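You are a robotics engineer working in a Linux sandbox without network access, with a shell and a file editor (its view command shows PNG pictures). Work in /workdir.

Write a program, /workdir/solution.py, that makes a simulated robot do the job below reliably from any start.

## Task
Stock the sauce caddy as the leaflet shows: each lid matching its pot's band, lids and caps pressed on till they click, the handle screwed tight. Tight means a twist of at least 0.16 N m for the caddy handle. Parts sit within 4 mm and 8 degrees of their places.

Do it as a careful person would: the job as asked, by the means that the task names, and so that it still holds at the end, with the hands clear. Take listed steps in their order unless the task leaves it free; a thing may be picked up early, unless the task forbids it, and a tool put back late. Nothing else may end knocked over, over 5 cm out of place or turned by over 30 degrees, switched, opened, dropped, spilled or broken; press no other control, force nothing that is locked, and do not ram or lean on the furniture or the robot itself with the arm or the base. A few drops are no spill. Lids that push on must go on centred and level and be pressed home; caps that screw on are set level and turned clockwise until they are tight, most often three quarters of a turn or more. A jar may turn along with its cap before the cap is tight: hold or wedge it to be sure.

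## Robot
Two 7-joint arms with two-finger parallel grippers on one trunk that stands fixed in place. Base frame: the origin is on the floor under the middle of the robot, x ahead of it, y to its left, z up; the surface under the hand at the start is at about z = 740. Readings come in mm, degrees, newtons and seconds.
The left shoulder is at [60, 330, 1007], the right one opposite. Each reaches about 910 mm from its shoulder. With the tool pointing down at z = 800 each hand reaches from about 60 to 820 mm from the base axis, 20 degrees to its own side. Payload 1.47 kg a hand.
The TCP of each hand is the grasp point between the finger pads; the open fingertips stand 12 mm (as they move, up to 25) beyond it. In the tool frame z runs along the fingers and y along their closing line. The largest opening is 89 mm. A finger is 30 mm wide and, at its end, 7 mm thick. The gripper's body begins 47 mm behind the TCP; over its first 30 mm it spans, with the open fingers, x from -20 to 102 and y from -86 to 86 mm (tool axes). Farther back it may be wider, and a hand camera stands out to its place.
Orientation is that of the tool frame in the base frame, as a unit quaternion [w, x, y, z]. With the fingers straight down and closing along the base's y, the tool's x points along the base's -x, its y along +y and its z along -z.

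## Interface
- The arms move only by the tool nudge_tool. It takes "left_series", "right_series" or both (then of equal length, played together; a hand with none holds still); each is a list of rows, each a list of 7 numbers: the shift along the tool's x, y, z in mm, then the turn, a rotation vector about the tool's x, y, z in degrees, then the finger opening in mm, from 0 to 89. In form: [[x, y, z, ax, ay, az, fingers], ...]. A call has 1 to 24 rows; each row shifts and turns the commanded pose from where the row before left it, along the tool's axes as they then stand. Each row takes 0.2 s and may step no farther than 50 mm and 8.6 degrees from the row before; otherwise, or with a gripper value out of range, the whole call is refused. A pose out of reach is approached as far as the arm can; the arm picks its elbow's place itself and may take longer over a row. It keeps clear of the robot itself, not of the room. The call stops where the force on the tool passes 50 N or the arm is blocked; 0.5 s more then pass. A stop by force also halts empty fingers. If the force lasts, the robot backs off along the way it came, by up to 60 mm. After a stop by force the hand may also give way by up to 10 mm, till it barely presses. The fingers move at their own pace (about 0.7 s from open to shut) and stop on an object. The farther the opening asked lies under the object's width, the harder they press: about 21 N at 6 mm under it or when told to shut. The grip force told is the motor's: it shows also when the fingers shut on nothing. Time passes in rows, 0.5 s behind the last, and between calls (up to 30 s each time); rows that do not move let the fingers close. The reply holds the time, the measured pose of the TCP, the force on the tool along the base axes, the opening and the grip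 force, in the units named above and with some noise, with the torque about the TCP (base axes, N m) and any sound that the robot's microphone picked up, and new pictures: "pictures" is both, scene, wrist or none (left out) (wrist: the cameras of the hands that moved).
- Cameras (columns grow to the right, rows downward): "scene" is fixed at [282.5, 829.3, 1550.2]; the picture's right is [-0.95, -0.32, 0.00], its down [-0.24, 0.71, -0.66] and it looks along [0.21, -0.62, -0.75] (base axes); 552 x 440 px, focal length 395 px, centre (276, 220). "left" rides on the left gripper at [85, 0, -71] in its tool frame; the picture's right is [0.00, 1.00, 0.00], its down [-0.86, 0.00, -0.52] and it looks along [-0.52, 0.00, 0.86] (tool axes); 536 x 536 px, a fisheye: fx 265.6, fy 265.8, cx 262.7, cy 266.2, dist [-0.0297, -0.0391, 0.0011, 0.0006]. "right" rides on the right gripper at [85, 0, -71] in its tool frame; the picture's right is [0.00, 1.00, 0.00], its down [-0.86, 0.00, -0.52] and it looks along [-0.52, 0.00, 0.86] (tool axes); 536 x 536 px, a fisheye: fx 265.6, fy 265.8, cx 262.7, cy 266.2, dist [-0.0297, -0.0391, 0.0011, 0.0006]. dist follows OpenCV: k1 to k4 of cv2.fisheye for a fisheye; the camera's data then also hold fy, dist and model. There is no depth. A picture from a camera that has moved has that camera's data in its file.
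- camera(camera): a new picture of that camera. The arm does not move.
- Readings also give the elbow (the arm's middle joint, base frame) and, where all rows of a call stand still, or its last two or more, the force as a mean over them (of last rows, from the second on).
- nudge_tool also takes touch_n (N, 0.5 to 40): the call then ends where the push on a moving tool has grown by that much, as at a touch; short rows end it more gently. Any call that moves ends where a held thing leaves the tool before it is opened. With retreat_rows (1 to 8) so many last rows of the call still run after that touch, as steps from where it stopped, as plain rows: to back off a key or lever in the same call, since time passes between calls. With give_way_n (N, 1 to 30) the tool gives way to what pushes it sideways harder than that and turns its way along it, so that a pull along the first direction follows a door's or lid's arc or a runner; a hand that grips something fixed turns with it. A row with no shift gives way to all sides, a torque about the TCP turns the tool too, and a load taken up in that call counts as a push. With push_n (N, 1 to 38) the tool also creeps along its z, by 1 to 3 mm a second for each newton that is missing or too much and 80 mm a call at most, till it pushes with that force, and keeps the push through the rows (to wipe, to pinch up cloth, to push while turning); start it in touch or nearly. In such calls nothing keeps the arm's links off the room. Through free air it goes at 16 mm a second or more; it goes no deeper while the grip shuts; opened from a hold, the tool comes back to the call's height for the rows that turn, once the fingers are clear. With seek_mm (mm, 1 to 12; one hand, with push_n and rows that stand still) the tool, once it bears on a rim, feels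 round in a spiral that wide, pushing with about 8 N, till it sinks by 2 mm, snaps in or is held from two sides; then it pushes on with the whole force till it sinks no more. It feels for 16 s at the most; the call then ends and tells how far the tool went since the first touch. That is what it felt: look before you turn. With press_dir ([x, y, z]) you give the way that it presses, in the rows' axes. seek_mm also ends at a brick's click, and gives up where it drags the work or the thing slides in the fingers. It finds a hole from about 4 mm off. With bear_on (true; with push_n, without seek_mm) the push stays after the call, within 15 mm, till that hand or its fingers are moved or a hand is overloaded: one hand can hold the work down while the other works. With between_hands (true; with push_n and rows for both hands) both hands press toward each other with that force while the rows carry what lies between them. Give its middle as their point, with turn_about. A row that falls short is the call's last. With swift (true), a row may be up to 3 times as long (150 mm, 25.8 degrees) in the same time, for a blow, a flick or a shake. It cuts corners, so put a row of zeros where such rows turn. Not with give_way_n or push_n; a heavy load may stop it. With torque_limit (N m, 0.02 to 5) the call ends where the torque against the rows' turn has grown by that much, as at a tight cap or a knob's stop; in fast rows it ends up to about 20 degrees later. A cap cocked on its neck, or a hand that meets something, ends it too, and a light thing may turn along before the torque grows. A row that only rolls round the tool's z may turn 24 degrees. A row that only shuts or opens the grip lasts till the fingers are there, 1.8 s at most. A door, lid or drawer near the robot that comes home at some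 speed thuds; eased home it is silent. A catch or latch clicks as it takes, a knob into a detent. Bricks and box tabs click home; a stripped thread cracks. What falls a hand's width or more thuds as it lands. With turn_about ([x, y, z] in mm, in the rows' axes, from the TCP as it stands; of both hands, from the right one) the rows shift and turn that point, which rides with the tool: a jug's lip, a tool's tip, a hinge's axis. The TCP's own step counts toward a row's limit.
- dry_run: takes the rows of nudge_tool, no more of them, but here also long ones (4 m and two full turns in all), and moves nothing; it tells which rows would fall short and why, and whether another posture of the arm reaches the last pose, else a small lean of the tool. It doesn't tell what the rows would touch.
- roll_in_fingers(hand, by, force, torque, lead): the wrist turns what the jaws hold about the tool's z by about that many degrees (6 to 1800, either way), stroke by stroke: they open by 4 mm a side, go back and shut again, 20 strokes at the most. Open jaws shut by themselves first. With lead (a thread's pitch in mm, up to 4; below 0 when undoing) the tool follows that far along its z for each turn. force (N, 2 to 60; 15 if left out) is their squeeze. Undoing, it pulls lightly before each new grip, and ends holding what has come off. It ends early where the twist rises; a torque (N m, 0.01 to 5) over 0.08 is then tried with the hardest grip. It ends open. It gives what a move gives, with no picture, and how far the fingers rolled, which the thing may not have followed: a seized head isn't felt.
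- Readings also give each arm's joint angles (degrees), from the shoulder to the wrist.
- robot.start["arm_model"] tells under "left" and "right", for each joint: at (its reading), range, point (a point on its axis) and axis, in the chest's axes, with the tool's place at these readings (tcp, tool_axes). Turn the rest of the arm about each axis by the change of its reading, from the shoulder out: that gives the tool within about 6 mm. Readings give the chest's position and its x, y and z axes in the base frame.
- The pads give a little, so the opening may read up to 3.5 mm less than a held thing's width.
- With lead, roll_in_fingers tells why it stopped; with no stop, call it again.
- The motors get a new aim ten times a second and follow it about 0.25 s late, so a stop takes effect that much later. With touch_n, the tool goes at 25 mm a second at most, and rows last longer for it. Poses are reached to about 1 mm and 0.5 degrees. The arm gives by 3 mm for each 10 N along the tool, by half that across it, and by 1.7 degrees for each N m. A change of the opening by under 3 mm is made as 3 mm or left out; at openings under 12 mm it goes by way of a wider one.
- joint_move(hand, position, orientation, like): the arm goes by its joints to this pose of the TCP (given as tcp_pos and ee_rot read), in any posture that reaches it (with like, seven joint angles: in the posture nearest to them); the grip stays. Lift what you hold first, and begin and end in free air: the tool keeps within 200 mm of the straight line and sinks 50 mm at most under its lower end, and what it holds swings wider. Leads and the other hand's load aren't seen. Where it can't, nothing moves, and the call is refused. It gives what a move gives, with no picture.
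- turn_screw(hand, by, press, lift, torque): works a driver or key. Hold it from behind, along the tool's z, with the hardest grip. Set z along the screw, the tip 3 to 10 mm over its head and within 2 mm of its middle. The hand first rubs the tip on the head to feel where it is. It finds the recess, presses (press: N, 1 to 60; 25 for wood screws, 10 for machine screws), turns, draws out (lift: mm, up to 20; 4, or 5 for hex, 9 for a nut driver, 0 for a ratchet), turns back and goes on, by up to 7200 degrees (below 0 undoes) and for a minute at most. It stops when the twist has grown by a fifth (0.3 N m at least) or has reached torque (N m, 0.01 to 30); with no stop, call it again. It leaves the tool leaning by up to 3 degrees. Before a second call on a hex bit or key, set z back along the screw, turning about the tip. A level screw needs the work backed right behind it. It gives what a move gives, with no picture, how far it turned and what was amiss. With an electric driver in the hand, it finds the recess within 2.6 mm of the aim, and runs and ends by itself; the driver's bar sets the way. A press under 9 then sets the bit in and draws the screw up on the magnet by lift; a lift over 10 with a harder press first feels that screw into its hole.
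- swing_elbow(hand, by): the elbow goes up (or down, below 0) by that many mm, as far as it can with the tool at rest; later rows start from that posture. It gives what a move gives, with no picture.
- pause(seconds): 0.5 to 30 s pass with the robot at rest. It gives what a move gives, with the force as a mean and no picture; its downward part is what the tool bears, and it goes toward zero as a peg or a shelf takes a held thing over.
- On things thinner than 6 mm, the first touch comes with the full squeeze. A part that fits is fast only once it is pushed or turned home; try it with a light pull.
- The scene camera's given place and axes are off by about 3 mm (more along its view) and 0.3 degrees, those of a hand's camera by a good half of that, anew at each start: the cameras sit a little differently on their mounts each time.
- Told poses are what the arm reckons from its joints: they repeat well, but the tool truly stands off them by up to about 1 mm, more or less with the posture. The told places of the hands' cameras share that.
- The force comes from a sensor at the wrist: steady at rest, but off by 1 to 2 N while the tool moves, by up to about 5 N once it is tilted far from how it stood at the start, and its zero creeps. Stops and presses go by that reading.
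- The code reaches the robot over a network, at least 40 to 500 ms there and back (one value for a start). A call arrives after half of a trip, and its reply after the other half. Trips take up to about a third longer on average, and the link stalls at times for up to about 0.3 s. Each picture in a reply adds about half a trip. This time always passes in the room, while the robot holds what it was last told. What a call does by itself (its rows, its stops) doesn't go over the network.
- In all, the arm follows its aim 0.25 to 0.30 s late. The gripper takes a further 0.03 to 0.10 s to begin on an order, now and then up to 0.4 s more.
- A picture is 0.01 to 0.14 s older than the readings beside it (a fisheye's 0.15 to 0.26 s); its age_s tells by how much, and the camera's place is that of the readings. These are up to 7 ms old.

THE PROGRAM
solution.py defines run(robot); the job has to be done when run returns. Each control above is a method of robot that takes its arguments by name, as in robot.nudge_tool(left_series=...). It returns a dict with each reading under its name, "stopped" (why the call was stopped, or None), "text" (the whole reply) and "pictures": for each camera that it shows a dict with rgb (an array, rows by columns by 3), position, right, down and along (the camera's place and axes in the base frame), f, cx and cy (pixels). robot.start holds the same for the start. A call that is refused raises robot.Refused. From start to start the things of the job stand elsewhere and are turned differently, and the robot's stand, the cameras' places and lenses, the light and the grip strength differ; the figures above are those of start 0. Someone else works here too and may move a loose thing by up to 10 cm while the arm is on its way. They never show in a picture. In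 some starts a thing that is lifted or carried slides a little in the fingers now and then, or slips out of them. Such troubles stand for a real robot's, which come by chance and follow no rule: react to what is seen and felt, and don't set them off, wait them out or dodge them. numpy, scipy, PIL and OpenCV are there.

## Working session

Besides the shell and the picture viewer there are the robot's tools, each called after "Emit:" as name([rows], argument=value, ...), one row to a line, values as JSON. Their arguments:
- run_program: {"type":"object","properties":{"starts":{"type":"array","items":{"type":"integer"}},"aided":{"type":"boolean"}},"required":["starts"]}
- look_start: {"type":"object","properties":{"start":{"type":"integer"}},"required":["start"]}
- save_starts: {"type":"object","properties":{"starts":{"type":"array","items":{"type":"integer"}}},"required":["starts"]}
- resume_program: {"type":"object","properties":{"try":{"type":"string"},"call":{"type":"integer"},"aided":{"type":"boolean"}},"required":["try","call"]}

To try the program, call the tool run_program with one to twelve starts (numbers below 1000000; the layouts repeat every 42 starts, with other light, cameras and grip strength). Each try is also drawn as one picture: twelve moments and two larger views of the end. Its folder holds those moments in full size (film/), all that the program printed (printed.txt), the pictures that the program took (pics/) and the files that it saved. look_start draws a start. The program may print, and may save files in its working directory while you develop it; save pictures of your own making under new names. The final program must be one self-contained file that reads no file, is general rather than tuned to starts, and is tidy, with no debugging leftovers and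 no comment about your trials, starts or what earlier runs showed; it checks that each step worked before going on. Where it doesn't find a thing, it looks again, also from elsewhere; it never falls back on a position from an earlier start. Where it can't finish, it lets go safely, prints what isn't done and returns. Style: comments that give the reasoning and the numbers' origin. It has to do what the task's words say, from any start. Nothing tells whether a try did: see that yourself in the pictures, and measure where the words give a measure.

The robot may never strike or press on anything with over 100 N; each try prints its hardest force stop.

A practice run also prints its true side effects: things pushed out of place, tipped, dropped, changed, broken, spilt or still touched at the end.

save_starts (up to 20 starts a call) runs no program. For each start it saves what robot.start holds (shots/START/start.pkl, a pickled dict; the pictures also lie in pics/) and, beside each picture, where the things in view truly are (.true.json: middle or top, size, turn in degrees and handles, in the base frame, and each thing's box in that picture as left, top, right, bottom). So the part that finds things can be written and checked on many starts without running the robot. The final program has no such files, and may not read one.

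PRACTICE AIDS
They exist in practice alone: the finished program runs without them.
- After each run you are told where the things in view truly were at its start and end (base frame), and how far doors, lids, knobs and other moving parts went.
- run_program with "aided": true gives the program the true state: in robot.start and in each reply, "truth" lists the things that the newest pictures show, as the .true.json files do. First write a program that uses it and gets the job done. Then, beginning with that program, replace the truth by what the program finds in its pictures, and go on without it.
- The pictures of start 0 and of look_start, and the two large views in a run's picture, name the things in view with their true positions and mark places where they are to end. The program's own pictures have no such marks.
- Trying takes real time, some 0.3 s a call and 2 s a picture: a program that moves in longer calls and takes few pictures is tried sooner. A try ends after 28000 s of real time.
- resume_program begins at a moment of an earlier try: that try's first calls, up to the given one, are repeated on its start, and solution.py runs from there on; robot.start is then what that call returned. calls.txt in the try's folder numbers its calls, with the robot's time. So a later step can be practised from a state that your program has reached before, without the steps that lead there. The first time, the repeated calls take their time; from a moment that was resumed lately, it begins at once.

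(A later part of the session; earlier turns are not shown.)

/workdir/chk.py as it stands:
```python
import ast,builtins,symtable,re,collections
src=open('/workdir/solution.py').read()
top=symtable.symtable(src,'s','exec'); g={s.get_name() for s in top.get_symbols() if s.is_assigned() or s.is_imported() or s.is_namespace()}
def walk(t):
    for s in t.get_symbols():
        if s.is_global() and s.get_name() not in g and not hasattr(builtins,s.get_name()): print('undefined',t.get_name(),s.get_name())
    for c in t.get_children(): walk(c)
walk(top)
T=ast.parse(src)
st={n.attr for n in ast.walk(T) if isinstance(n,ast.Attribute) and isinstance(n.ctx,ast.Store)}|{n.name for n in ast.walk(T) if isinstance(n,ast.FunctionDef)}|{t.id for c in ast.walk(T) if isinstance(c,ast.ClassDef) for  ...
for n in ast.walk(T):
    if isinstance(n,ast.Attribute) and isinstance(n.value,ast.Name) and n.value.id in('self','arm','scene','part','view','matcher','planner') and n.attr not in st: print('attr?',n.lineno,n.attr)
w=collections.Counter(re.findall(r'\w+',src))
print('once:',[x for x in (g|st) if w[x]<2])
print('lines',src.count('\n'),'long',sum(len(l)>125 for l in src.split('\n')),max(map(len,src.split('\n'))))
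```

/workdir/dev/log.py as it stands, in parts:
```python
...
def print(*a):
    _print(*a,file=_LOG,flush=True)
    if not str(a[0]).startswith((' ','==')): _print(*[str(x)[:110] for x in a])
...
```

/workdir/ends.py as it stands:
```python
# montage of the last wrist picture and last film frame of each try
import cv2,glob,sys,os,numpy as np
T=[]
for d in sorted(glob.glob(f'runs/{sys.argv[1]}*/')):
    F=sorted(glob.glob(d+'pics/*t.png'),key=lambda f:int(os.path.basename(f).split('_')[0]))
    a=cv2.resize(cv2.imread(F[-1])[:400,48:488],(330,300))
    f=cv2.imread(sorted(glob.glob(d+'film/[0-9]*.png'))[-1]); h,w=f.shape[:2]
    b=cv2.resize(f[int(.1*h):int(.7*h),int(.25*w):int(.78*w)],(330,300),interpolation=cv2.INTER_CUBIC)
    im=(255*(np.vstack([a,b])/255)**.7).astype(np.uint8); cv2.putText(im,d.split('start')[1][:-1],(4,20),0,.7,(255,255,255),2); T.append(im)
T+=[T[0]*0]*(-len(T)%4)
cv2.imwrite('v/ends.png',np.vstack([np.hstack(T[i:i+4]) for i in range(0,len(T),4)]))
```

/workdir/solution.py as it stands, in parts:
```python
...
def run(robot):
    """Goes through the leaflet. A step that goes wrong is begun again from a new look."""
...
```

View /workdir/v/a.png

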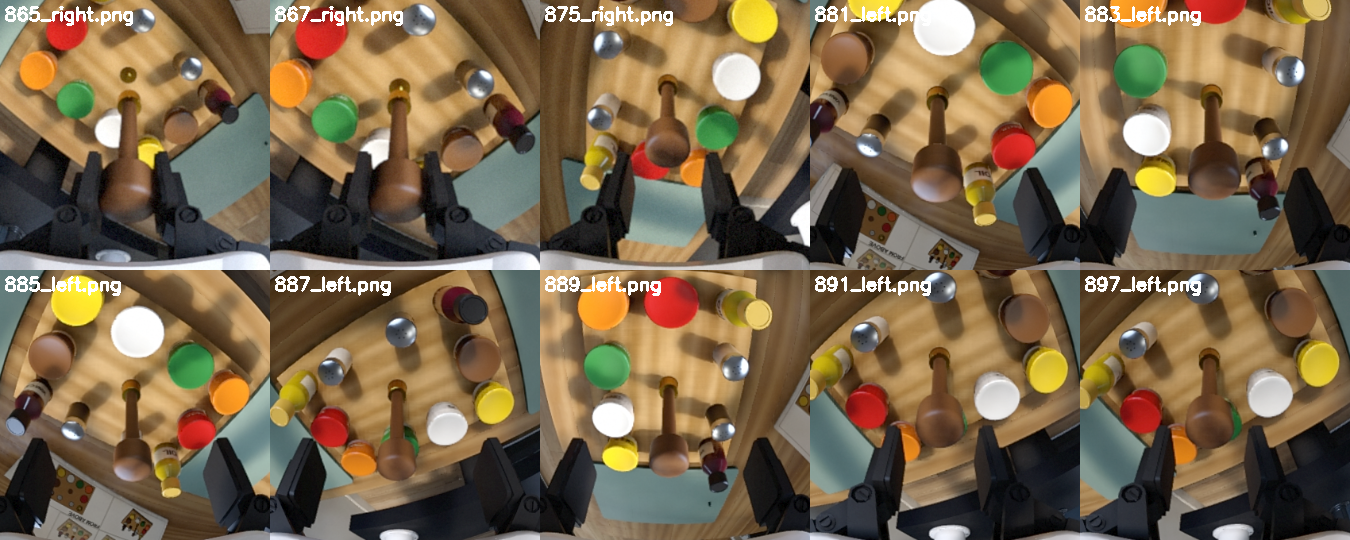

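Emit:
run_program(starts=[924000,924003,924008,924011,924022,924029,924038])

```text
start 924000: the program ran to its end; ended at 1477 s after 759 calls; force stops 0; side effects: none; picture: runs/047_start924000/film.png
truly, at the start (base frame, mm): sauce caddy middle [578.0, 130.0, 760.0], turned -90.0 degrees; carrot pot middle [398.0, 483.0, 773.0], turned -90.0 degrees; celery pot middle [528.0, 515.0, 773.0], turned 147.0 degrees; onion pot middle [396.0, -287.0, 773.0], turned -140.0 degrees; garlic pot middle [513.0, -100.0, 773.0], turned -90.0 degrees; tomato pot middle [597.0, 371.0, 773.0], turned -110.0 degrees; walnut pot middle [435.0, -180.0, 773.0], turned -90.0 degrees; oil cruet middle [741.0, 317.0, 787.0], turned -90.0 degrees; vinegar cruet middle [782.0, -126.0, 760.0], turned 87.0 degrees; small salt shaker middle [593.0, 480.0, 783.0], turned -90.0 degrees; small pepper shaker middle [587.0, -190.0, 783.0], turned 134.0 degrees; orange pot lid middle [513.0, 440.0, 756.0], turned -90.0 degrees; green pot lid middle [435.0, 360.0, 756.0], turned -90.0 degrees; white pot lid middle [513.0, -180.0, 756.0], turned -90.0 degrees; yellow pot lid middle [401.0, -47.0, 752.0], turned 158.0 degrees; red pot lid middle [415.0, 564.0, 754.0], turned -43.0 degrees
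truly, at the end (base frame, mm): sauce caddy middle [578.0, 130.0, 760.0], turned -90.0 degrees; carrot pot middle [508.0, 241.0, 771.0], turned -136.0 degrees; celery pot middle [508.0, 167.0, 771.0], turned 87.0 degrees; garlic pot middle [508.0, 19.0, 771.0], turned -105.0 degrees; tomato pot middle [582.0, 240.0, 771.0], turned -110.0 degrees; oil cruet middle [654.0, 240.0, 795.0], turned -45.0 degrees; vinegar cruet middle [654.0, 18.0, 795.0], turned 147.0 degrees; small salt shaker middle [654.0, 175.0, 781.0], turned -135.0 degrees; small pepper shaker middle [653.0, 84.0, 781.0], turned 149.0 degrees; orange pot lid middle [508.0, 241.0, 792.0], turned -120.0 degrees; green pot lid middle [508.0, 167.0, 792.0], turned -90.0 degrees; white pot lid middle [508.0, 94.0, 792.0], turned -61.0 degrees; yellow pot lid middle [508.0, 19.0, 792.0], turned -172.0 degrees; red pot lid middle [582.0, 240.0, 792.0], turned -163.0 degrees; brown pot lid middle [582.0, 19.0, 792.0], turned -75.0 degrees; gold cruet cap middle [654.0, 240.0, 841.0], turned -147.0 degrees
onion lid: it was moved
The caddy is stocked.

start 924003: the program ran to its end; ended at 1546 s after 714 calls; force stops 0; side effects: none; picture: runs/047_start924003/film.png
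truly, at the start (base frame, mm): sauce caddy middle [428.0, 130.0, 760.0], turned -90.0 degrees; carrot pot middle [270.0, 430.0, 773.0], turned -89.0 degrees; celery pot middle [426.0, 537.0, 773.0], turned -136.0 degrees; onion pot middle [285.0, -260.0, 773.0], turned -90.0 degrees; garlic pot middle [357.0, -60.0, 773.0], turned 82.0 degrees; tomato pot middle [371.0, 330.0, 773.0], turned 26.0 degrees; walnut pot middle [248.0, -183.0, 773.0], turned -54.0 degrees; oil cruet middle [576.0, 627.0, 760.0], turned 157.0 degrees; vinegar cruet middle [553.0, -144.0, 797.0], turned -94.0 degrees; small salt shaker middle [430.0, 450.0, 783.0], turned -33.0 degrees; small pepper shaker middle [443.0, -220.0, 783.0], turned -90.0 degrees; orange pot lid middle [348.0, 431.0, 756.0], turned -89.0 degrees; green pot lid middle [272.0, 350.0, 756.0], turned -89.0 degrees; white pot lid middle [363.0, -180.0, 756.0], turned -90.0 degrees; yellow pot lid middle [241.0, -56.0, 752.0], turned 173.0 degrees; red pot lid middle [328.0, 558.0, 755.0], turned 56.0 degrees
truly, at the end (base frame, mm): sauce caddy middle [429.0, 130.0, 760.0], turned -90.0 degrees; carrot pot middle [358.0, 241.0, 771.0], turned -135.0 degrees; celery pot middle [358.0, 167.0, 771.0], turned 164.0 degrees; onion pot middle [358.0, 93.0, 771.0], turned -60.0 degrees; garlic pot middle [358.0, 20.0, 771.0], turned 67.0 degrees; tomato pot middle [432.0, 241.0, 771.0], turned -65.0 degrees; walnut pot middle [432.0, 20.0, 771.0], turned -39.0 degrees; oil cruet middle [504.0, 241.0, 795.0], turned -4.0 degrees; vinegar cruet middle [504.0, 20.0, 795.0], turned -49.0 degrees; small salt shaker middle [504.0, 175.0, 781.0], turned -48.0 degrees; small pepper shaker middle [503.0, 85.0, 781.0], turned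 -59.0 degrees; orange pot lid middle [358.0, 241.0, 792.0], turned -134.0 degrees; green pot lid middle [358.0, 167.0, 792.0], turned -134.0 degrees; white pot lid middle [358.0, 93.0, 792.0], turned -60.0 degrees; yellow pot lid middle [358.0, 20.0, 792.0], turned -113.0 degrees; red pot lid middle [432.0, 241.0, 792.0], turned -48.0 degrees
tomato pot: it was moved
The caddy is stocked.

start 924008: the program ran to its end; ended at 1411 s after 743 calls; force stops 0; side effects: none; picture: runs/047_start924008/film.png
truly, at the start (base frame, mm): sauce caddy middle [535.0, 194.0, 760.0], turned -91.0 degrees; carrot pot middle [385.0, 490.0, 773.0], turned -90.0 degrees; celery pot middle [468.0, 600.0, 773.0], turned -165.0 degrees; onion pot middle [354.0, -307.0, 764.0], turned -174.0 degrees; garlic pot middle [466.0, -25.0, 773.0], turned 15.0 degrees; tomato pot middle [480.0, 397.0, 773.0], turned 46.0 degrees; walnut pot middle [336.0, -178.0, 773.0], turned -89.0 degrees; oil cruet middle [718.0, 678.0, 760.0], turned 138.0 degrees; vinegar cruet middle [723.0, -213.0, 760.0], turned 89.0 degrees; small salt shaker middle [543.0, 530.0, 783.0], turned -90.0 degrees; small pepper shaker middle [513.0, -213.0, 783.0], turned -43.0 degrees; orange pot lid middle [553.0, 618.0, 755.0], turned -89.0 degrees; green pot lid middle [345.0, 387.0, 754.0], turned 117.0 degrees; white pot lid middle [449.0, -138.0, 756.0], turned -91.0 degrees; yellow pot lid middle [360.0, -9.0, 755.0], turned -11.0 degrees; red pot lid middle [364.0, 587.0, 756.0], turned 80.0 degrees
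truly, at the end (base frame, mm): sauce caddy middle [536.0, 195.0, 760.0], turned -91.0 degrees; carrot pot middle [468.0, 307.0, 771.0], turned -104.0 degrees; celery pot middle [467.0, 232.0, 771.0], turned 104.0 degrees; onion pot middle [465.0, 159.0, 771.0], turned 11.0 degrees; garlic pot middle [464.0, 85.0, 771.0], turned 15.0 degrees; tomato pot middle [542.0, 305.0, 771.0], turned 31.0 degrees; walnut pot middle [538.0, 84.0, 771.0], turned -89.0 degrees; oil cruet middle [613.0, 305.0, 795.0], turned 0.0 degrees; vinegar cruet middle [610.0, 82.0, 795.0], turned 93.0 degrees; small salt shaker middle [612.0, 238.0, 781.0], turned -135.0 degrees; small pepper shaker middle [611.0, 148.0, 781.0], turned 2.0 degrees; orange pot lid middle [468.0, 307.0, 792.0], turned -179.0 degrees; green pot lid middle [467.0, 232.0, 792.0], turned 86.0 degrees; white pot lid middle [465.0, 159.0, 792.0], turned -91.0 degrees; yellow pot lid middle [464.0, 85.0, 792.0], turned -57.0 degrees; red pot lid middle [542.0, 305.0, 792.0], turned 65.0 degrees
The caddy is stocked.

start 924011: the program ran to its end; ended at 1522 s after 735 calls; force stops 0; side effects: none; picture: runs/047_start924011/film.png
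truly, at the start (base frame, mm): sauce caddy middle [591.0, 24.0, 760.0], turned 173.0 degrees; carrot pot middle [491.0, 325.0, 773.0], turned -91.0 degrees; celery pot middle [513.0, 420.0, 773.0], turned -90.0 degrees; onion pot middle [413.0, -334.0, 773.0], turned -95.0 degrees; garlic pot middle [503.0, -181.0, 773.0], turned -95.0 degrees; tomato pot middle [513.0, 260.0, 773.0], turned -90.0 degrees; walnut pot middle [419.0, -254.0, 773.0], turned -95.0 degrees; oil cruet middle [766.0, 292.0, 781.0], turned -61.0 degrees; vinegar cruet middle [689.0, -298.0, 797.0], turned 89.0 degrees; small salt shaker middle [592.0, 329.0, 783.0], turned -31.0 degrees; small pepper shaker middle [579.0, -155.0, 783.0], turned 130.0 degrees; orange pot lid middle [595.0, 450.0, 756.0], turned -97.0 degrees; green pot lid middle [404.0, 258.0, 756.0], turned -78.0 degrees; white pot lid middle [497.0, -260.0, 756.0], turned -95.0 degrees; yellow pot lid middle [415.0, -160.0, 756.0], turned 70.0 degrees; red pot lid middle [409.0, 471.0, 753.0], turned 142.0 degrees
truly, at the end (base frame, mm): sauce caddy middle [591.0, 24.0, 760.0], turned 173.0 degrees; carrot pot middle [711.0, 79.0, 771.0], turned -107.0 degrees; celery pot middle [638.0, 90.0, 771.0], turned -120.0 degrees; onion pot middle [564.0, 100.0, 771.0], turned -157.0 degrees; garlic pot middle [491.0, 109.0, 771.0], turned -80.0 degrees; tomato pot middle [701.0, 7.0, 771.0], turned -135.0 degrees; walnut pot middle [481.0, 36.0, 771.0], turned -50.0 degrees; oil cruet middle [692.0, -64.0, 795.0], turned 56.0 degrees; vinegar cruet middle [472.0, -36.0, 795.0], turned 91.0 degrees; small salt shaker middle [626.0, -56.0, 781.0], turned -76.0 degrees; small pepper shaker middle [536.0, -44.0, 781.0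], turned 129.0 degrees; orange pot lid middle [711.0, 79.0, 792.0], turned -162.0 degrees; green pot lid middle [638.0, 90.0, 792.0], turned -108.0 degrees; white pot lid middle [564.0, 100.0, 792.0], turned -50.0 degrees; yellow pot lid middle [491.0, 109.0, 792.0], turned 70.0 degrees; red pot lid middle [701.0, 7.0, 792.0], turned -11.0 degrees
onion pot: stopped in row 4 (right hand): the held thing left the tool; the commanded pose is now the measured one
The caddy is stocked.

start 924022: the program ran to its end; ended at 1696 s after 913 calls; force stops 0; side effects: none; picture: runs/047_start924022/film.png
truly, at the start (base frame, mm): sauce caddy middle [646.0, 25.0, 760.0], turned -89.0 degrees; carrot pot middle [496.0, 346.0, 773.0], turned -92.0 degrees; celery pot middle [609.0, 451.0, 773.0], turned -157.0 degrees; onion pot middle [451.0, -378.0, 773.0], turned 126.0 degrees; garlic pot middle [554.0, -209.0, 773.0], turned -89.0 degrees; tomato pot middle [571.0, 263.0, 773.0], turned -92.0 degrees; walnut pot middle [477.0, -290.0, 773.0], turned -89.0 degrees; oil cruet middle [852.0, 492.0, 760.0], turned -67.0 degrees; vinegar cruet middle [720.0, -169.0, 797.0], turned 110.0 degrees; small salt shaker middle [650.0, 349.0, 783.0], turned 34.0 degrees; small pepper shaker middle [636.0, -328.0, 783.0], turned -89.0 degrees; orange pot lid middle [575.0, 329.0, 756.0], turned -1.0 degrees; green pot lid middle [493.0, 266.0, 756.0], turned -92.0 degrees; white pot lid middle [640.0, -246.0, 756.0], turned 35.0 degrees; yellow pot lid middle [468.0, -194.0, 756.0], turned -11.0 degrees; red pot lid middle [519.0, 429.0, 756.0], turned -5.0 degrees
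truly, at the end (base frame, mm): sauce caddy middle [645.0, 26.0, 760.0], turned -89.0 degrees; carrot pot middle [573.0, 135.0, 771.0], turned -107.0 degrees; celery pot middle [574.0, 60.0, 771.0], turned 173.0 degrees; onion pot middle [575.0, -13.0, 771.0], turned 170.0 degrees; garlic pot middle [576.0, -86.0, 771.0], turned -45.0 degrees; tomato pot middle [647.0, 136.0, 771.0], turned -108.0 degrees; walnut pot middle [651.0, -84.0, 771.0], turned -74.0 degrees; oil cruet middle [719.0, 137.0, 795.0], turned -93.0 degrees; vinegar cruet middle [723.0, -83.0, 795.0], turned 140.0 degrees; small salt shaker middle [719.0, 72.0, 781.0], turned 4.0 degrees; small pepper shaker middle [721.0, -18.0, 781.0], turned -55.0 degrees; orange pot lid middle [573.0, 135.0, 792.0], turned -1.0 degrees; green pot lid middle [574.0, 60.0, 792.0], turned -108.0 degrees; white pot lid middle [575.0, -13.0, 792.0], turned 125.0 degrees; yellow pot lid middle [576.0, -86.0, 792.0], turned 36.0 degrees; red pot lid middle [647.0, 136.0, 792.0], turned -20.0 degrees
The caddy is stocked.

start 924029: the program ran to its end; ended at 1409 s after 720 calls; force stops 0; side effects: none; picture: runs/047_start924029/film.png
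truly, at the start (base frame, mm): sauce caddy middle [478.0, 80.0, 760.0], turned -90.0 degrees; carrot pot middle [335.0, 390.0, 773.0], turned -90.0 degrees; celery pot middle [413.0, 470.0, 773.0], turned -90.0 degrees; onion pot middle [310.0, -347.0, 773.0], turned -126.0 degrees; garlic pot middle [416.0, -138.0, 773.0], turned -167.0 degrees; tomato pot middle [413.0, 310.0, 773.0], turned -90.0 degrees; walnut pot middle [331.0, -223.0, 773.0], turned -91.0 degrees; oil cruet middle [592.0, 272.0, 797.0], turned 63.0 degrees; vinegar cruet middle [648.0, -340.0, 787.0], turned -158.0 degrees; small salt shaker middle [494.0, 467.0, 783.0], turned -63.0 degrees; small pepper shaker middle [489.0, -264.0, 783.0], turned -91.0 degrees; orange pot lid middle [413.0, 390.0, 756.0], turned -90.0 degrees; green pot lid middle [307.0, 296.0, 756.0], turned -150.0 degrees; white pot lid middle [415.0, -249.0, 756.0], turned -79.0 degrees; yellow pot lid middle [322.0, -93.0, 755.0], turned -175.0 degrees; red pot lid middle [318.0, 522.0, 754.0], turned 155.0 degrees
truly, at the end (base frame, mm): sauce caddy middle [478.0, 80.0, 760.0], turned -90.0 degrees; carrot pot middle [408.0, 191.0, 771.0], turned -120.0 degrees; celery pot middle [408.0, 116.0, 771.0], turned 164.0 degrees; onion pot middle [408.0, 44.0, 771.0], turned -81.0 degrees; garlic pot middle [408.0, -31.0, 771.0], turned -147.0 degrees; tomato pot middle [482.0, 191.0, 771.0], turned -90.0 degrees; walnut pot middle [481.0, -31.0, 771.0], turned -60.0 degrees; oil cruet middle [554.0, 191.0, 795.0], turned 18.0 degrees; vinegar cruet middle [554.0, -30.0, 795.0], turned -113.0 degrees; small salt shaker middle [554.0, 125.0, 781.0], turned -93.0 degrees; small pepper shaker middle [554.0, 35.0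, 781.0], turned -61.0 degrees; orange pot lid middle [408.0, 191.0, 792.0], turned -120.0 degrees; green pot lid middle [408.0, 116.0, 792.0], turned -149.0 degrees; white pot lid middle [408.0, 44.0, 792.0], turned -64.0 degrees; yellow pot lid middle [408.0, -31.0, 792.0], turned 154.0 degrees; red pot lid middle [482.0, 191.0, 792.0], turned 49.0 degrees
celery pot: it was moved
handle: stopped (right hand): the held thing left the tool; the commanded pose is now the measured one
The caddy is stocked.

start 924038: the program ran to its end; ended at 1973 s after 835 calls; force stops 0; side effects: none; picture: runs/047_start924038/film.png
truly, at the start (base frame, mm): sauce caddy middle [413.0, 80.0, 760.0], turned 6.0 degrees; carrot pot middle [285.0, 390.0, 773.0], turned -90.0 degrees; celery pot middle [363.0, 470.0, 773.0], turned -90.0 degrees; onion pot middle [272.0, -311.0, 773.0], turned -160.0 degrees; garlic pot middle [363.0, -150.0, 773.0], turned -90.0 degrees; tomato pot middle [363.0, 310.0, 773.0], turned -90.0 degrees; walnut pot middle [269.0, -222.0, 773.0], turned -170.0 degrees; oil cruet middle [448.0, 596.0, 760.0], turned 2.0 degrees; vinegar cruet middle [532.0, -54.0, 767.0], turned 3.0 degrees; small salt shaker middle [443.0, 430.0, 783.0], turned -90.0 degrees; small pepper shaker middle [441.0, -348.0, 783.0], turned 27.0 degrees; orange pot lid middle [363.0, 390.0, 756.0], turned -90.0 degrees; green pot lid middle [285.0, 310.0, 756.0], turned -90.0 degrees; white pot lid middle [363.0, -230.0, 756.0], turned -90.0 degrees; yellow pot lid middle [266.0, -124.0, 756.0], turned -66.0 degrees; red pot lid middle [251.0, 461.0, 756.0], turned -169.0 degrees
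truly, at the end (base frame, mm): sauce caddy middle [414.0, 80.0, 760.0], turned 6.0 degrees; carrot pot middle [311.0, -2.0, 771.0], turned -164.0 degrees; celery pot middle [384.0, 6.0, 771.0], turned 165.0 degrees; onion pot middle [458.0, 13.0, 771.0], turned -55.0 degrees; garlic pot middle [532.0, 20.0, 771.0], turned -95.0 degrees; tomato pot middle [303.0, 72.0, 771.0], turned 93.0 degrees; walnut pot middle [525.0, 95.0, 771.0], turned -140.0 degrees; oil cruet middle [296.0, 144.0, 795.0], turned 3.0 degrees; vinegar cruet middle [517.0, 165.0, 795.0], turned 54.0 degrees; small salt shaker middle [361.0, 151.0, 781.0], turned -120.0 degrees; small pepper shaker middle [451.0, 160.0, 781.0], turned 57.0 degrees; orange pot lid middle [311.0, -2.0, 792.0], turned -116.0 degrees; green pot lid middle [384.0, 6.0, 792.0], turned -135.0 degrees; white pot lid middle [458.0, 13.0, 792.0], turned -90.0 degrees; yellow pot lid middle [532.0, 20.0, 792.0], turned -51.0 degrees; red pot lid middle [303.0, 72.0, 792.0], turned 115.0 degrees
celery pot: it was moved
garlic pot: stopped in row 4 (right hand): the held thing left the tool; the commanded pose is now the measured one
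tomato pot: stopped in row 4 (left hand): the held thing left the tool; the commanded pose is now the measured one
The caddy is stocked.
```

```bash
cd /workdir; python3 ends.py 047; md5sum solution.py final_candidate.py runs/047_start924000/solution.py
```

```text
7f5d9de70fba6135e4b275f74e0554b2  solution.py
7f5d9de70fba6135e4b275f74e0554b2  final_candidate.py
7f5d9de70fba6135e4b275f74e0554b2  runs/047_start924000/solution.py
```

View /workdir/v/ends.png

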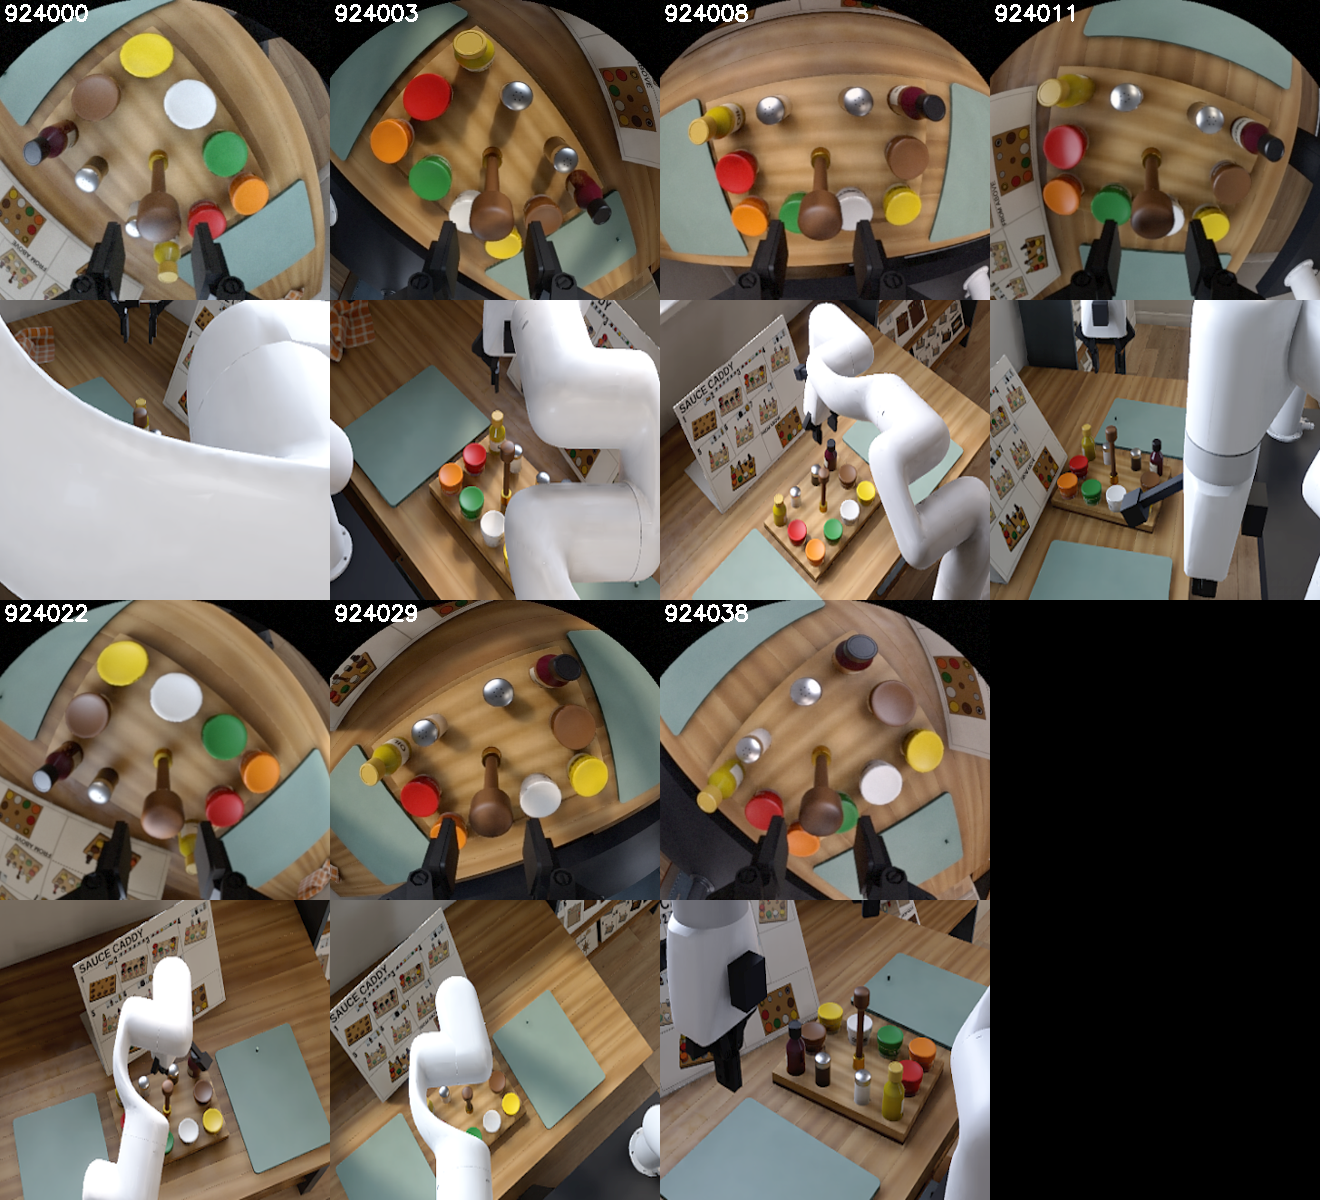

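```bash
cd /workdir && sed -n 1,32p solution.py; grep -n -i "open(\|pickle\|truth\|imread\|imwrite\|\.load(\|debug\|todo\|layout\|earlier run" solution.py; grep -n "print(" solution.py; python3 chk.py; python3 -c "import solution; print(solution.run.__doc__)"; grep -c "left the tool" runs/04[67]_*/printed.txt | grep -v ":0"; python3 - <<'E'
import glob,os,cv2,numpy as np
ims=[]
for s in (924000,924022):
    F=sorted(glob.glob(f'runs/047_start{s}/pics/*t.png'),key=lambda f:int(os.path.basename(f).split('_')[0]))
    ims+=[(255*(cv2.resize(cv2.imread(f)[:400,48:488],(440,400))/255)**.7).astype(np.uint8) for f in F[-3:-2]]
cv2.imwrite('v/a.png',np.hstack(ims))
E
```

```text
"""Stock the sauce caddy: pots, lids, shakers, cruets, caps and the handle, in the leaflet's order.

Every part is a body of revolution, so its pose is a foot point and an axis. Parts are found by
fitting their shapes and colours to the hand cameras' pictures. A small planner picks a grip that is
in reach and clear of the neighbours; a part that lies on its side, or that only the other arm can
take to its hole, is first set down on a free spot. Units: mm, degrees and newtons, in the base frame.
"""
from collections import namedtuple

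import cv2
import numpy as np
from scipy.ndimage import gaussian_filter, percentile_filter
from scipy.optimize import least_squares, linear_sum_assignment
from scipy.spatial.transform import Rotation

# ---------------------------------------------------------------- geometry

UP = np.array([0.0, 0.0, 1.0])
DOWN = np.diag([-1.0, 1.0, -1.0])  # tool axes with the fingers down and the camera toward the robot


def unit(v):
    v = np.asarray(v, float)
    return v / np.maximum(np.linalg.norm(v, axis=-1, keepdims=True), 1e-9)


def norm(v):
    return np.linalg.norm(v, axis=-1)


def turn(axis, degrees):
    """Rotation matrix (or a stack of them) about a unit axis."""
879:        """Whether a shaker is in truth the other one. From above they look alike, but not from the side."""
1358:                print(f"A view was left out: {trouble}")
1744:            print(f"{part.name}: {trouble}")
1768:                    print(f"{part.name}: {trouble}")
1771:        print(trouble)
1775:    print("Not done: " + ", ".join(left) if left else "The caddy is stocked.")
once: []
lines 1775 long 0 120
Goes through the leaflet. A step that goes wrong is begun again from a new look.
runs/046_start924013/printed.txt:2
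runs/046_start924033/printed.txt:5
runs/046_start924034/printed.txt:2
runs/047_start924011/printed.txt:1
runs/047_start924029/printed.txt:1
runs/047_start924038/printed.txt:2
```

View /workdir/v/a.png

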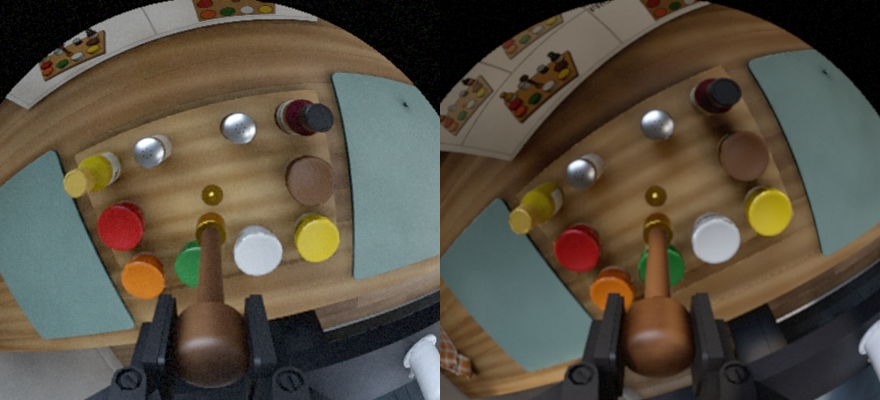

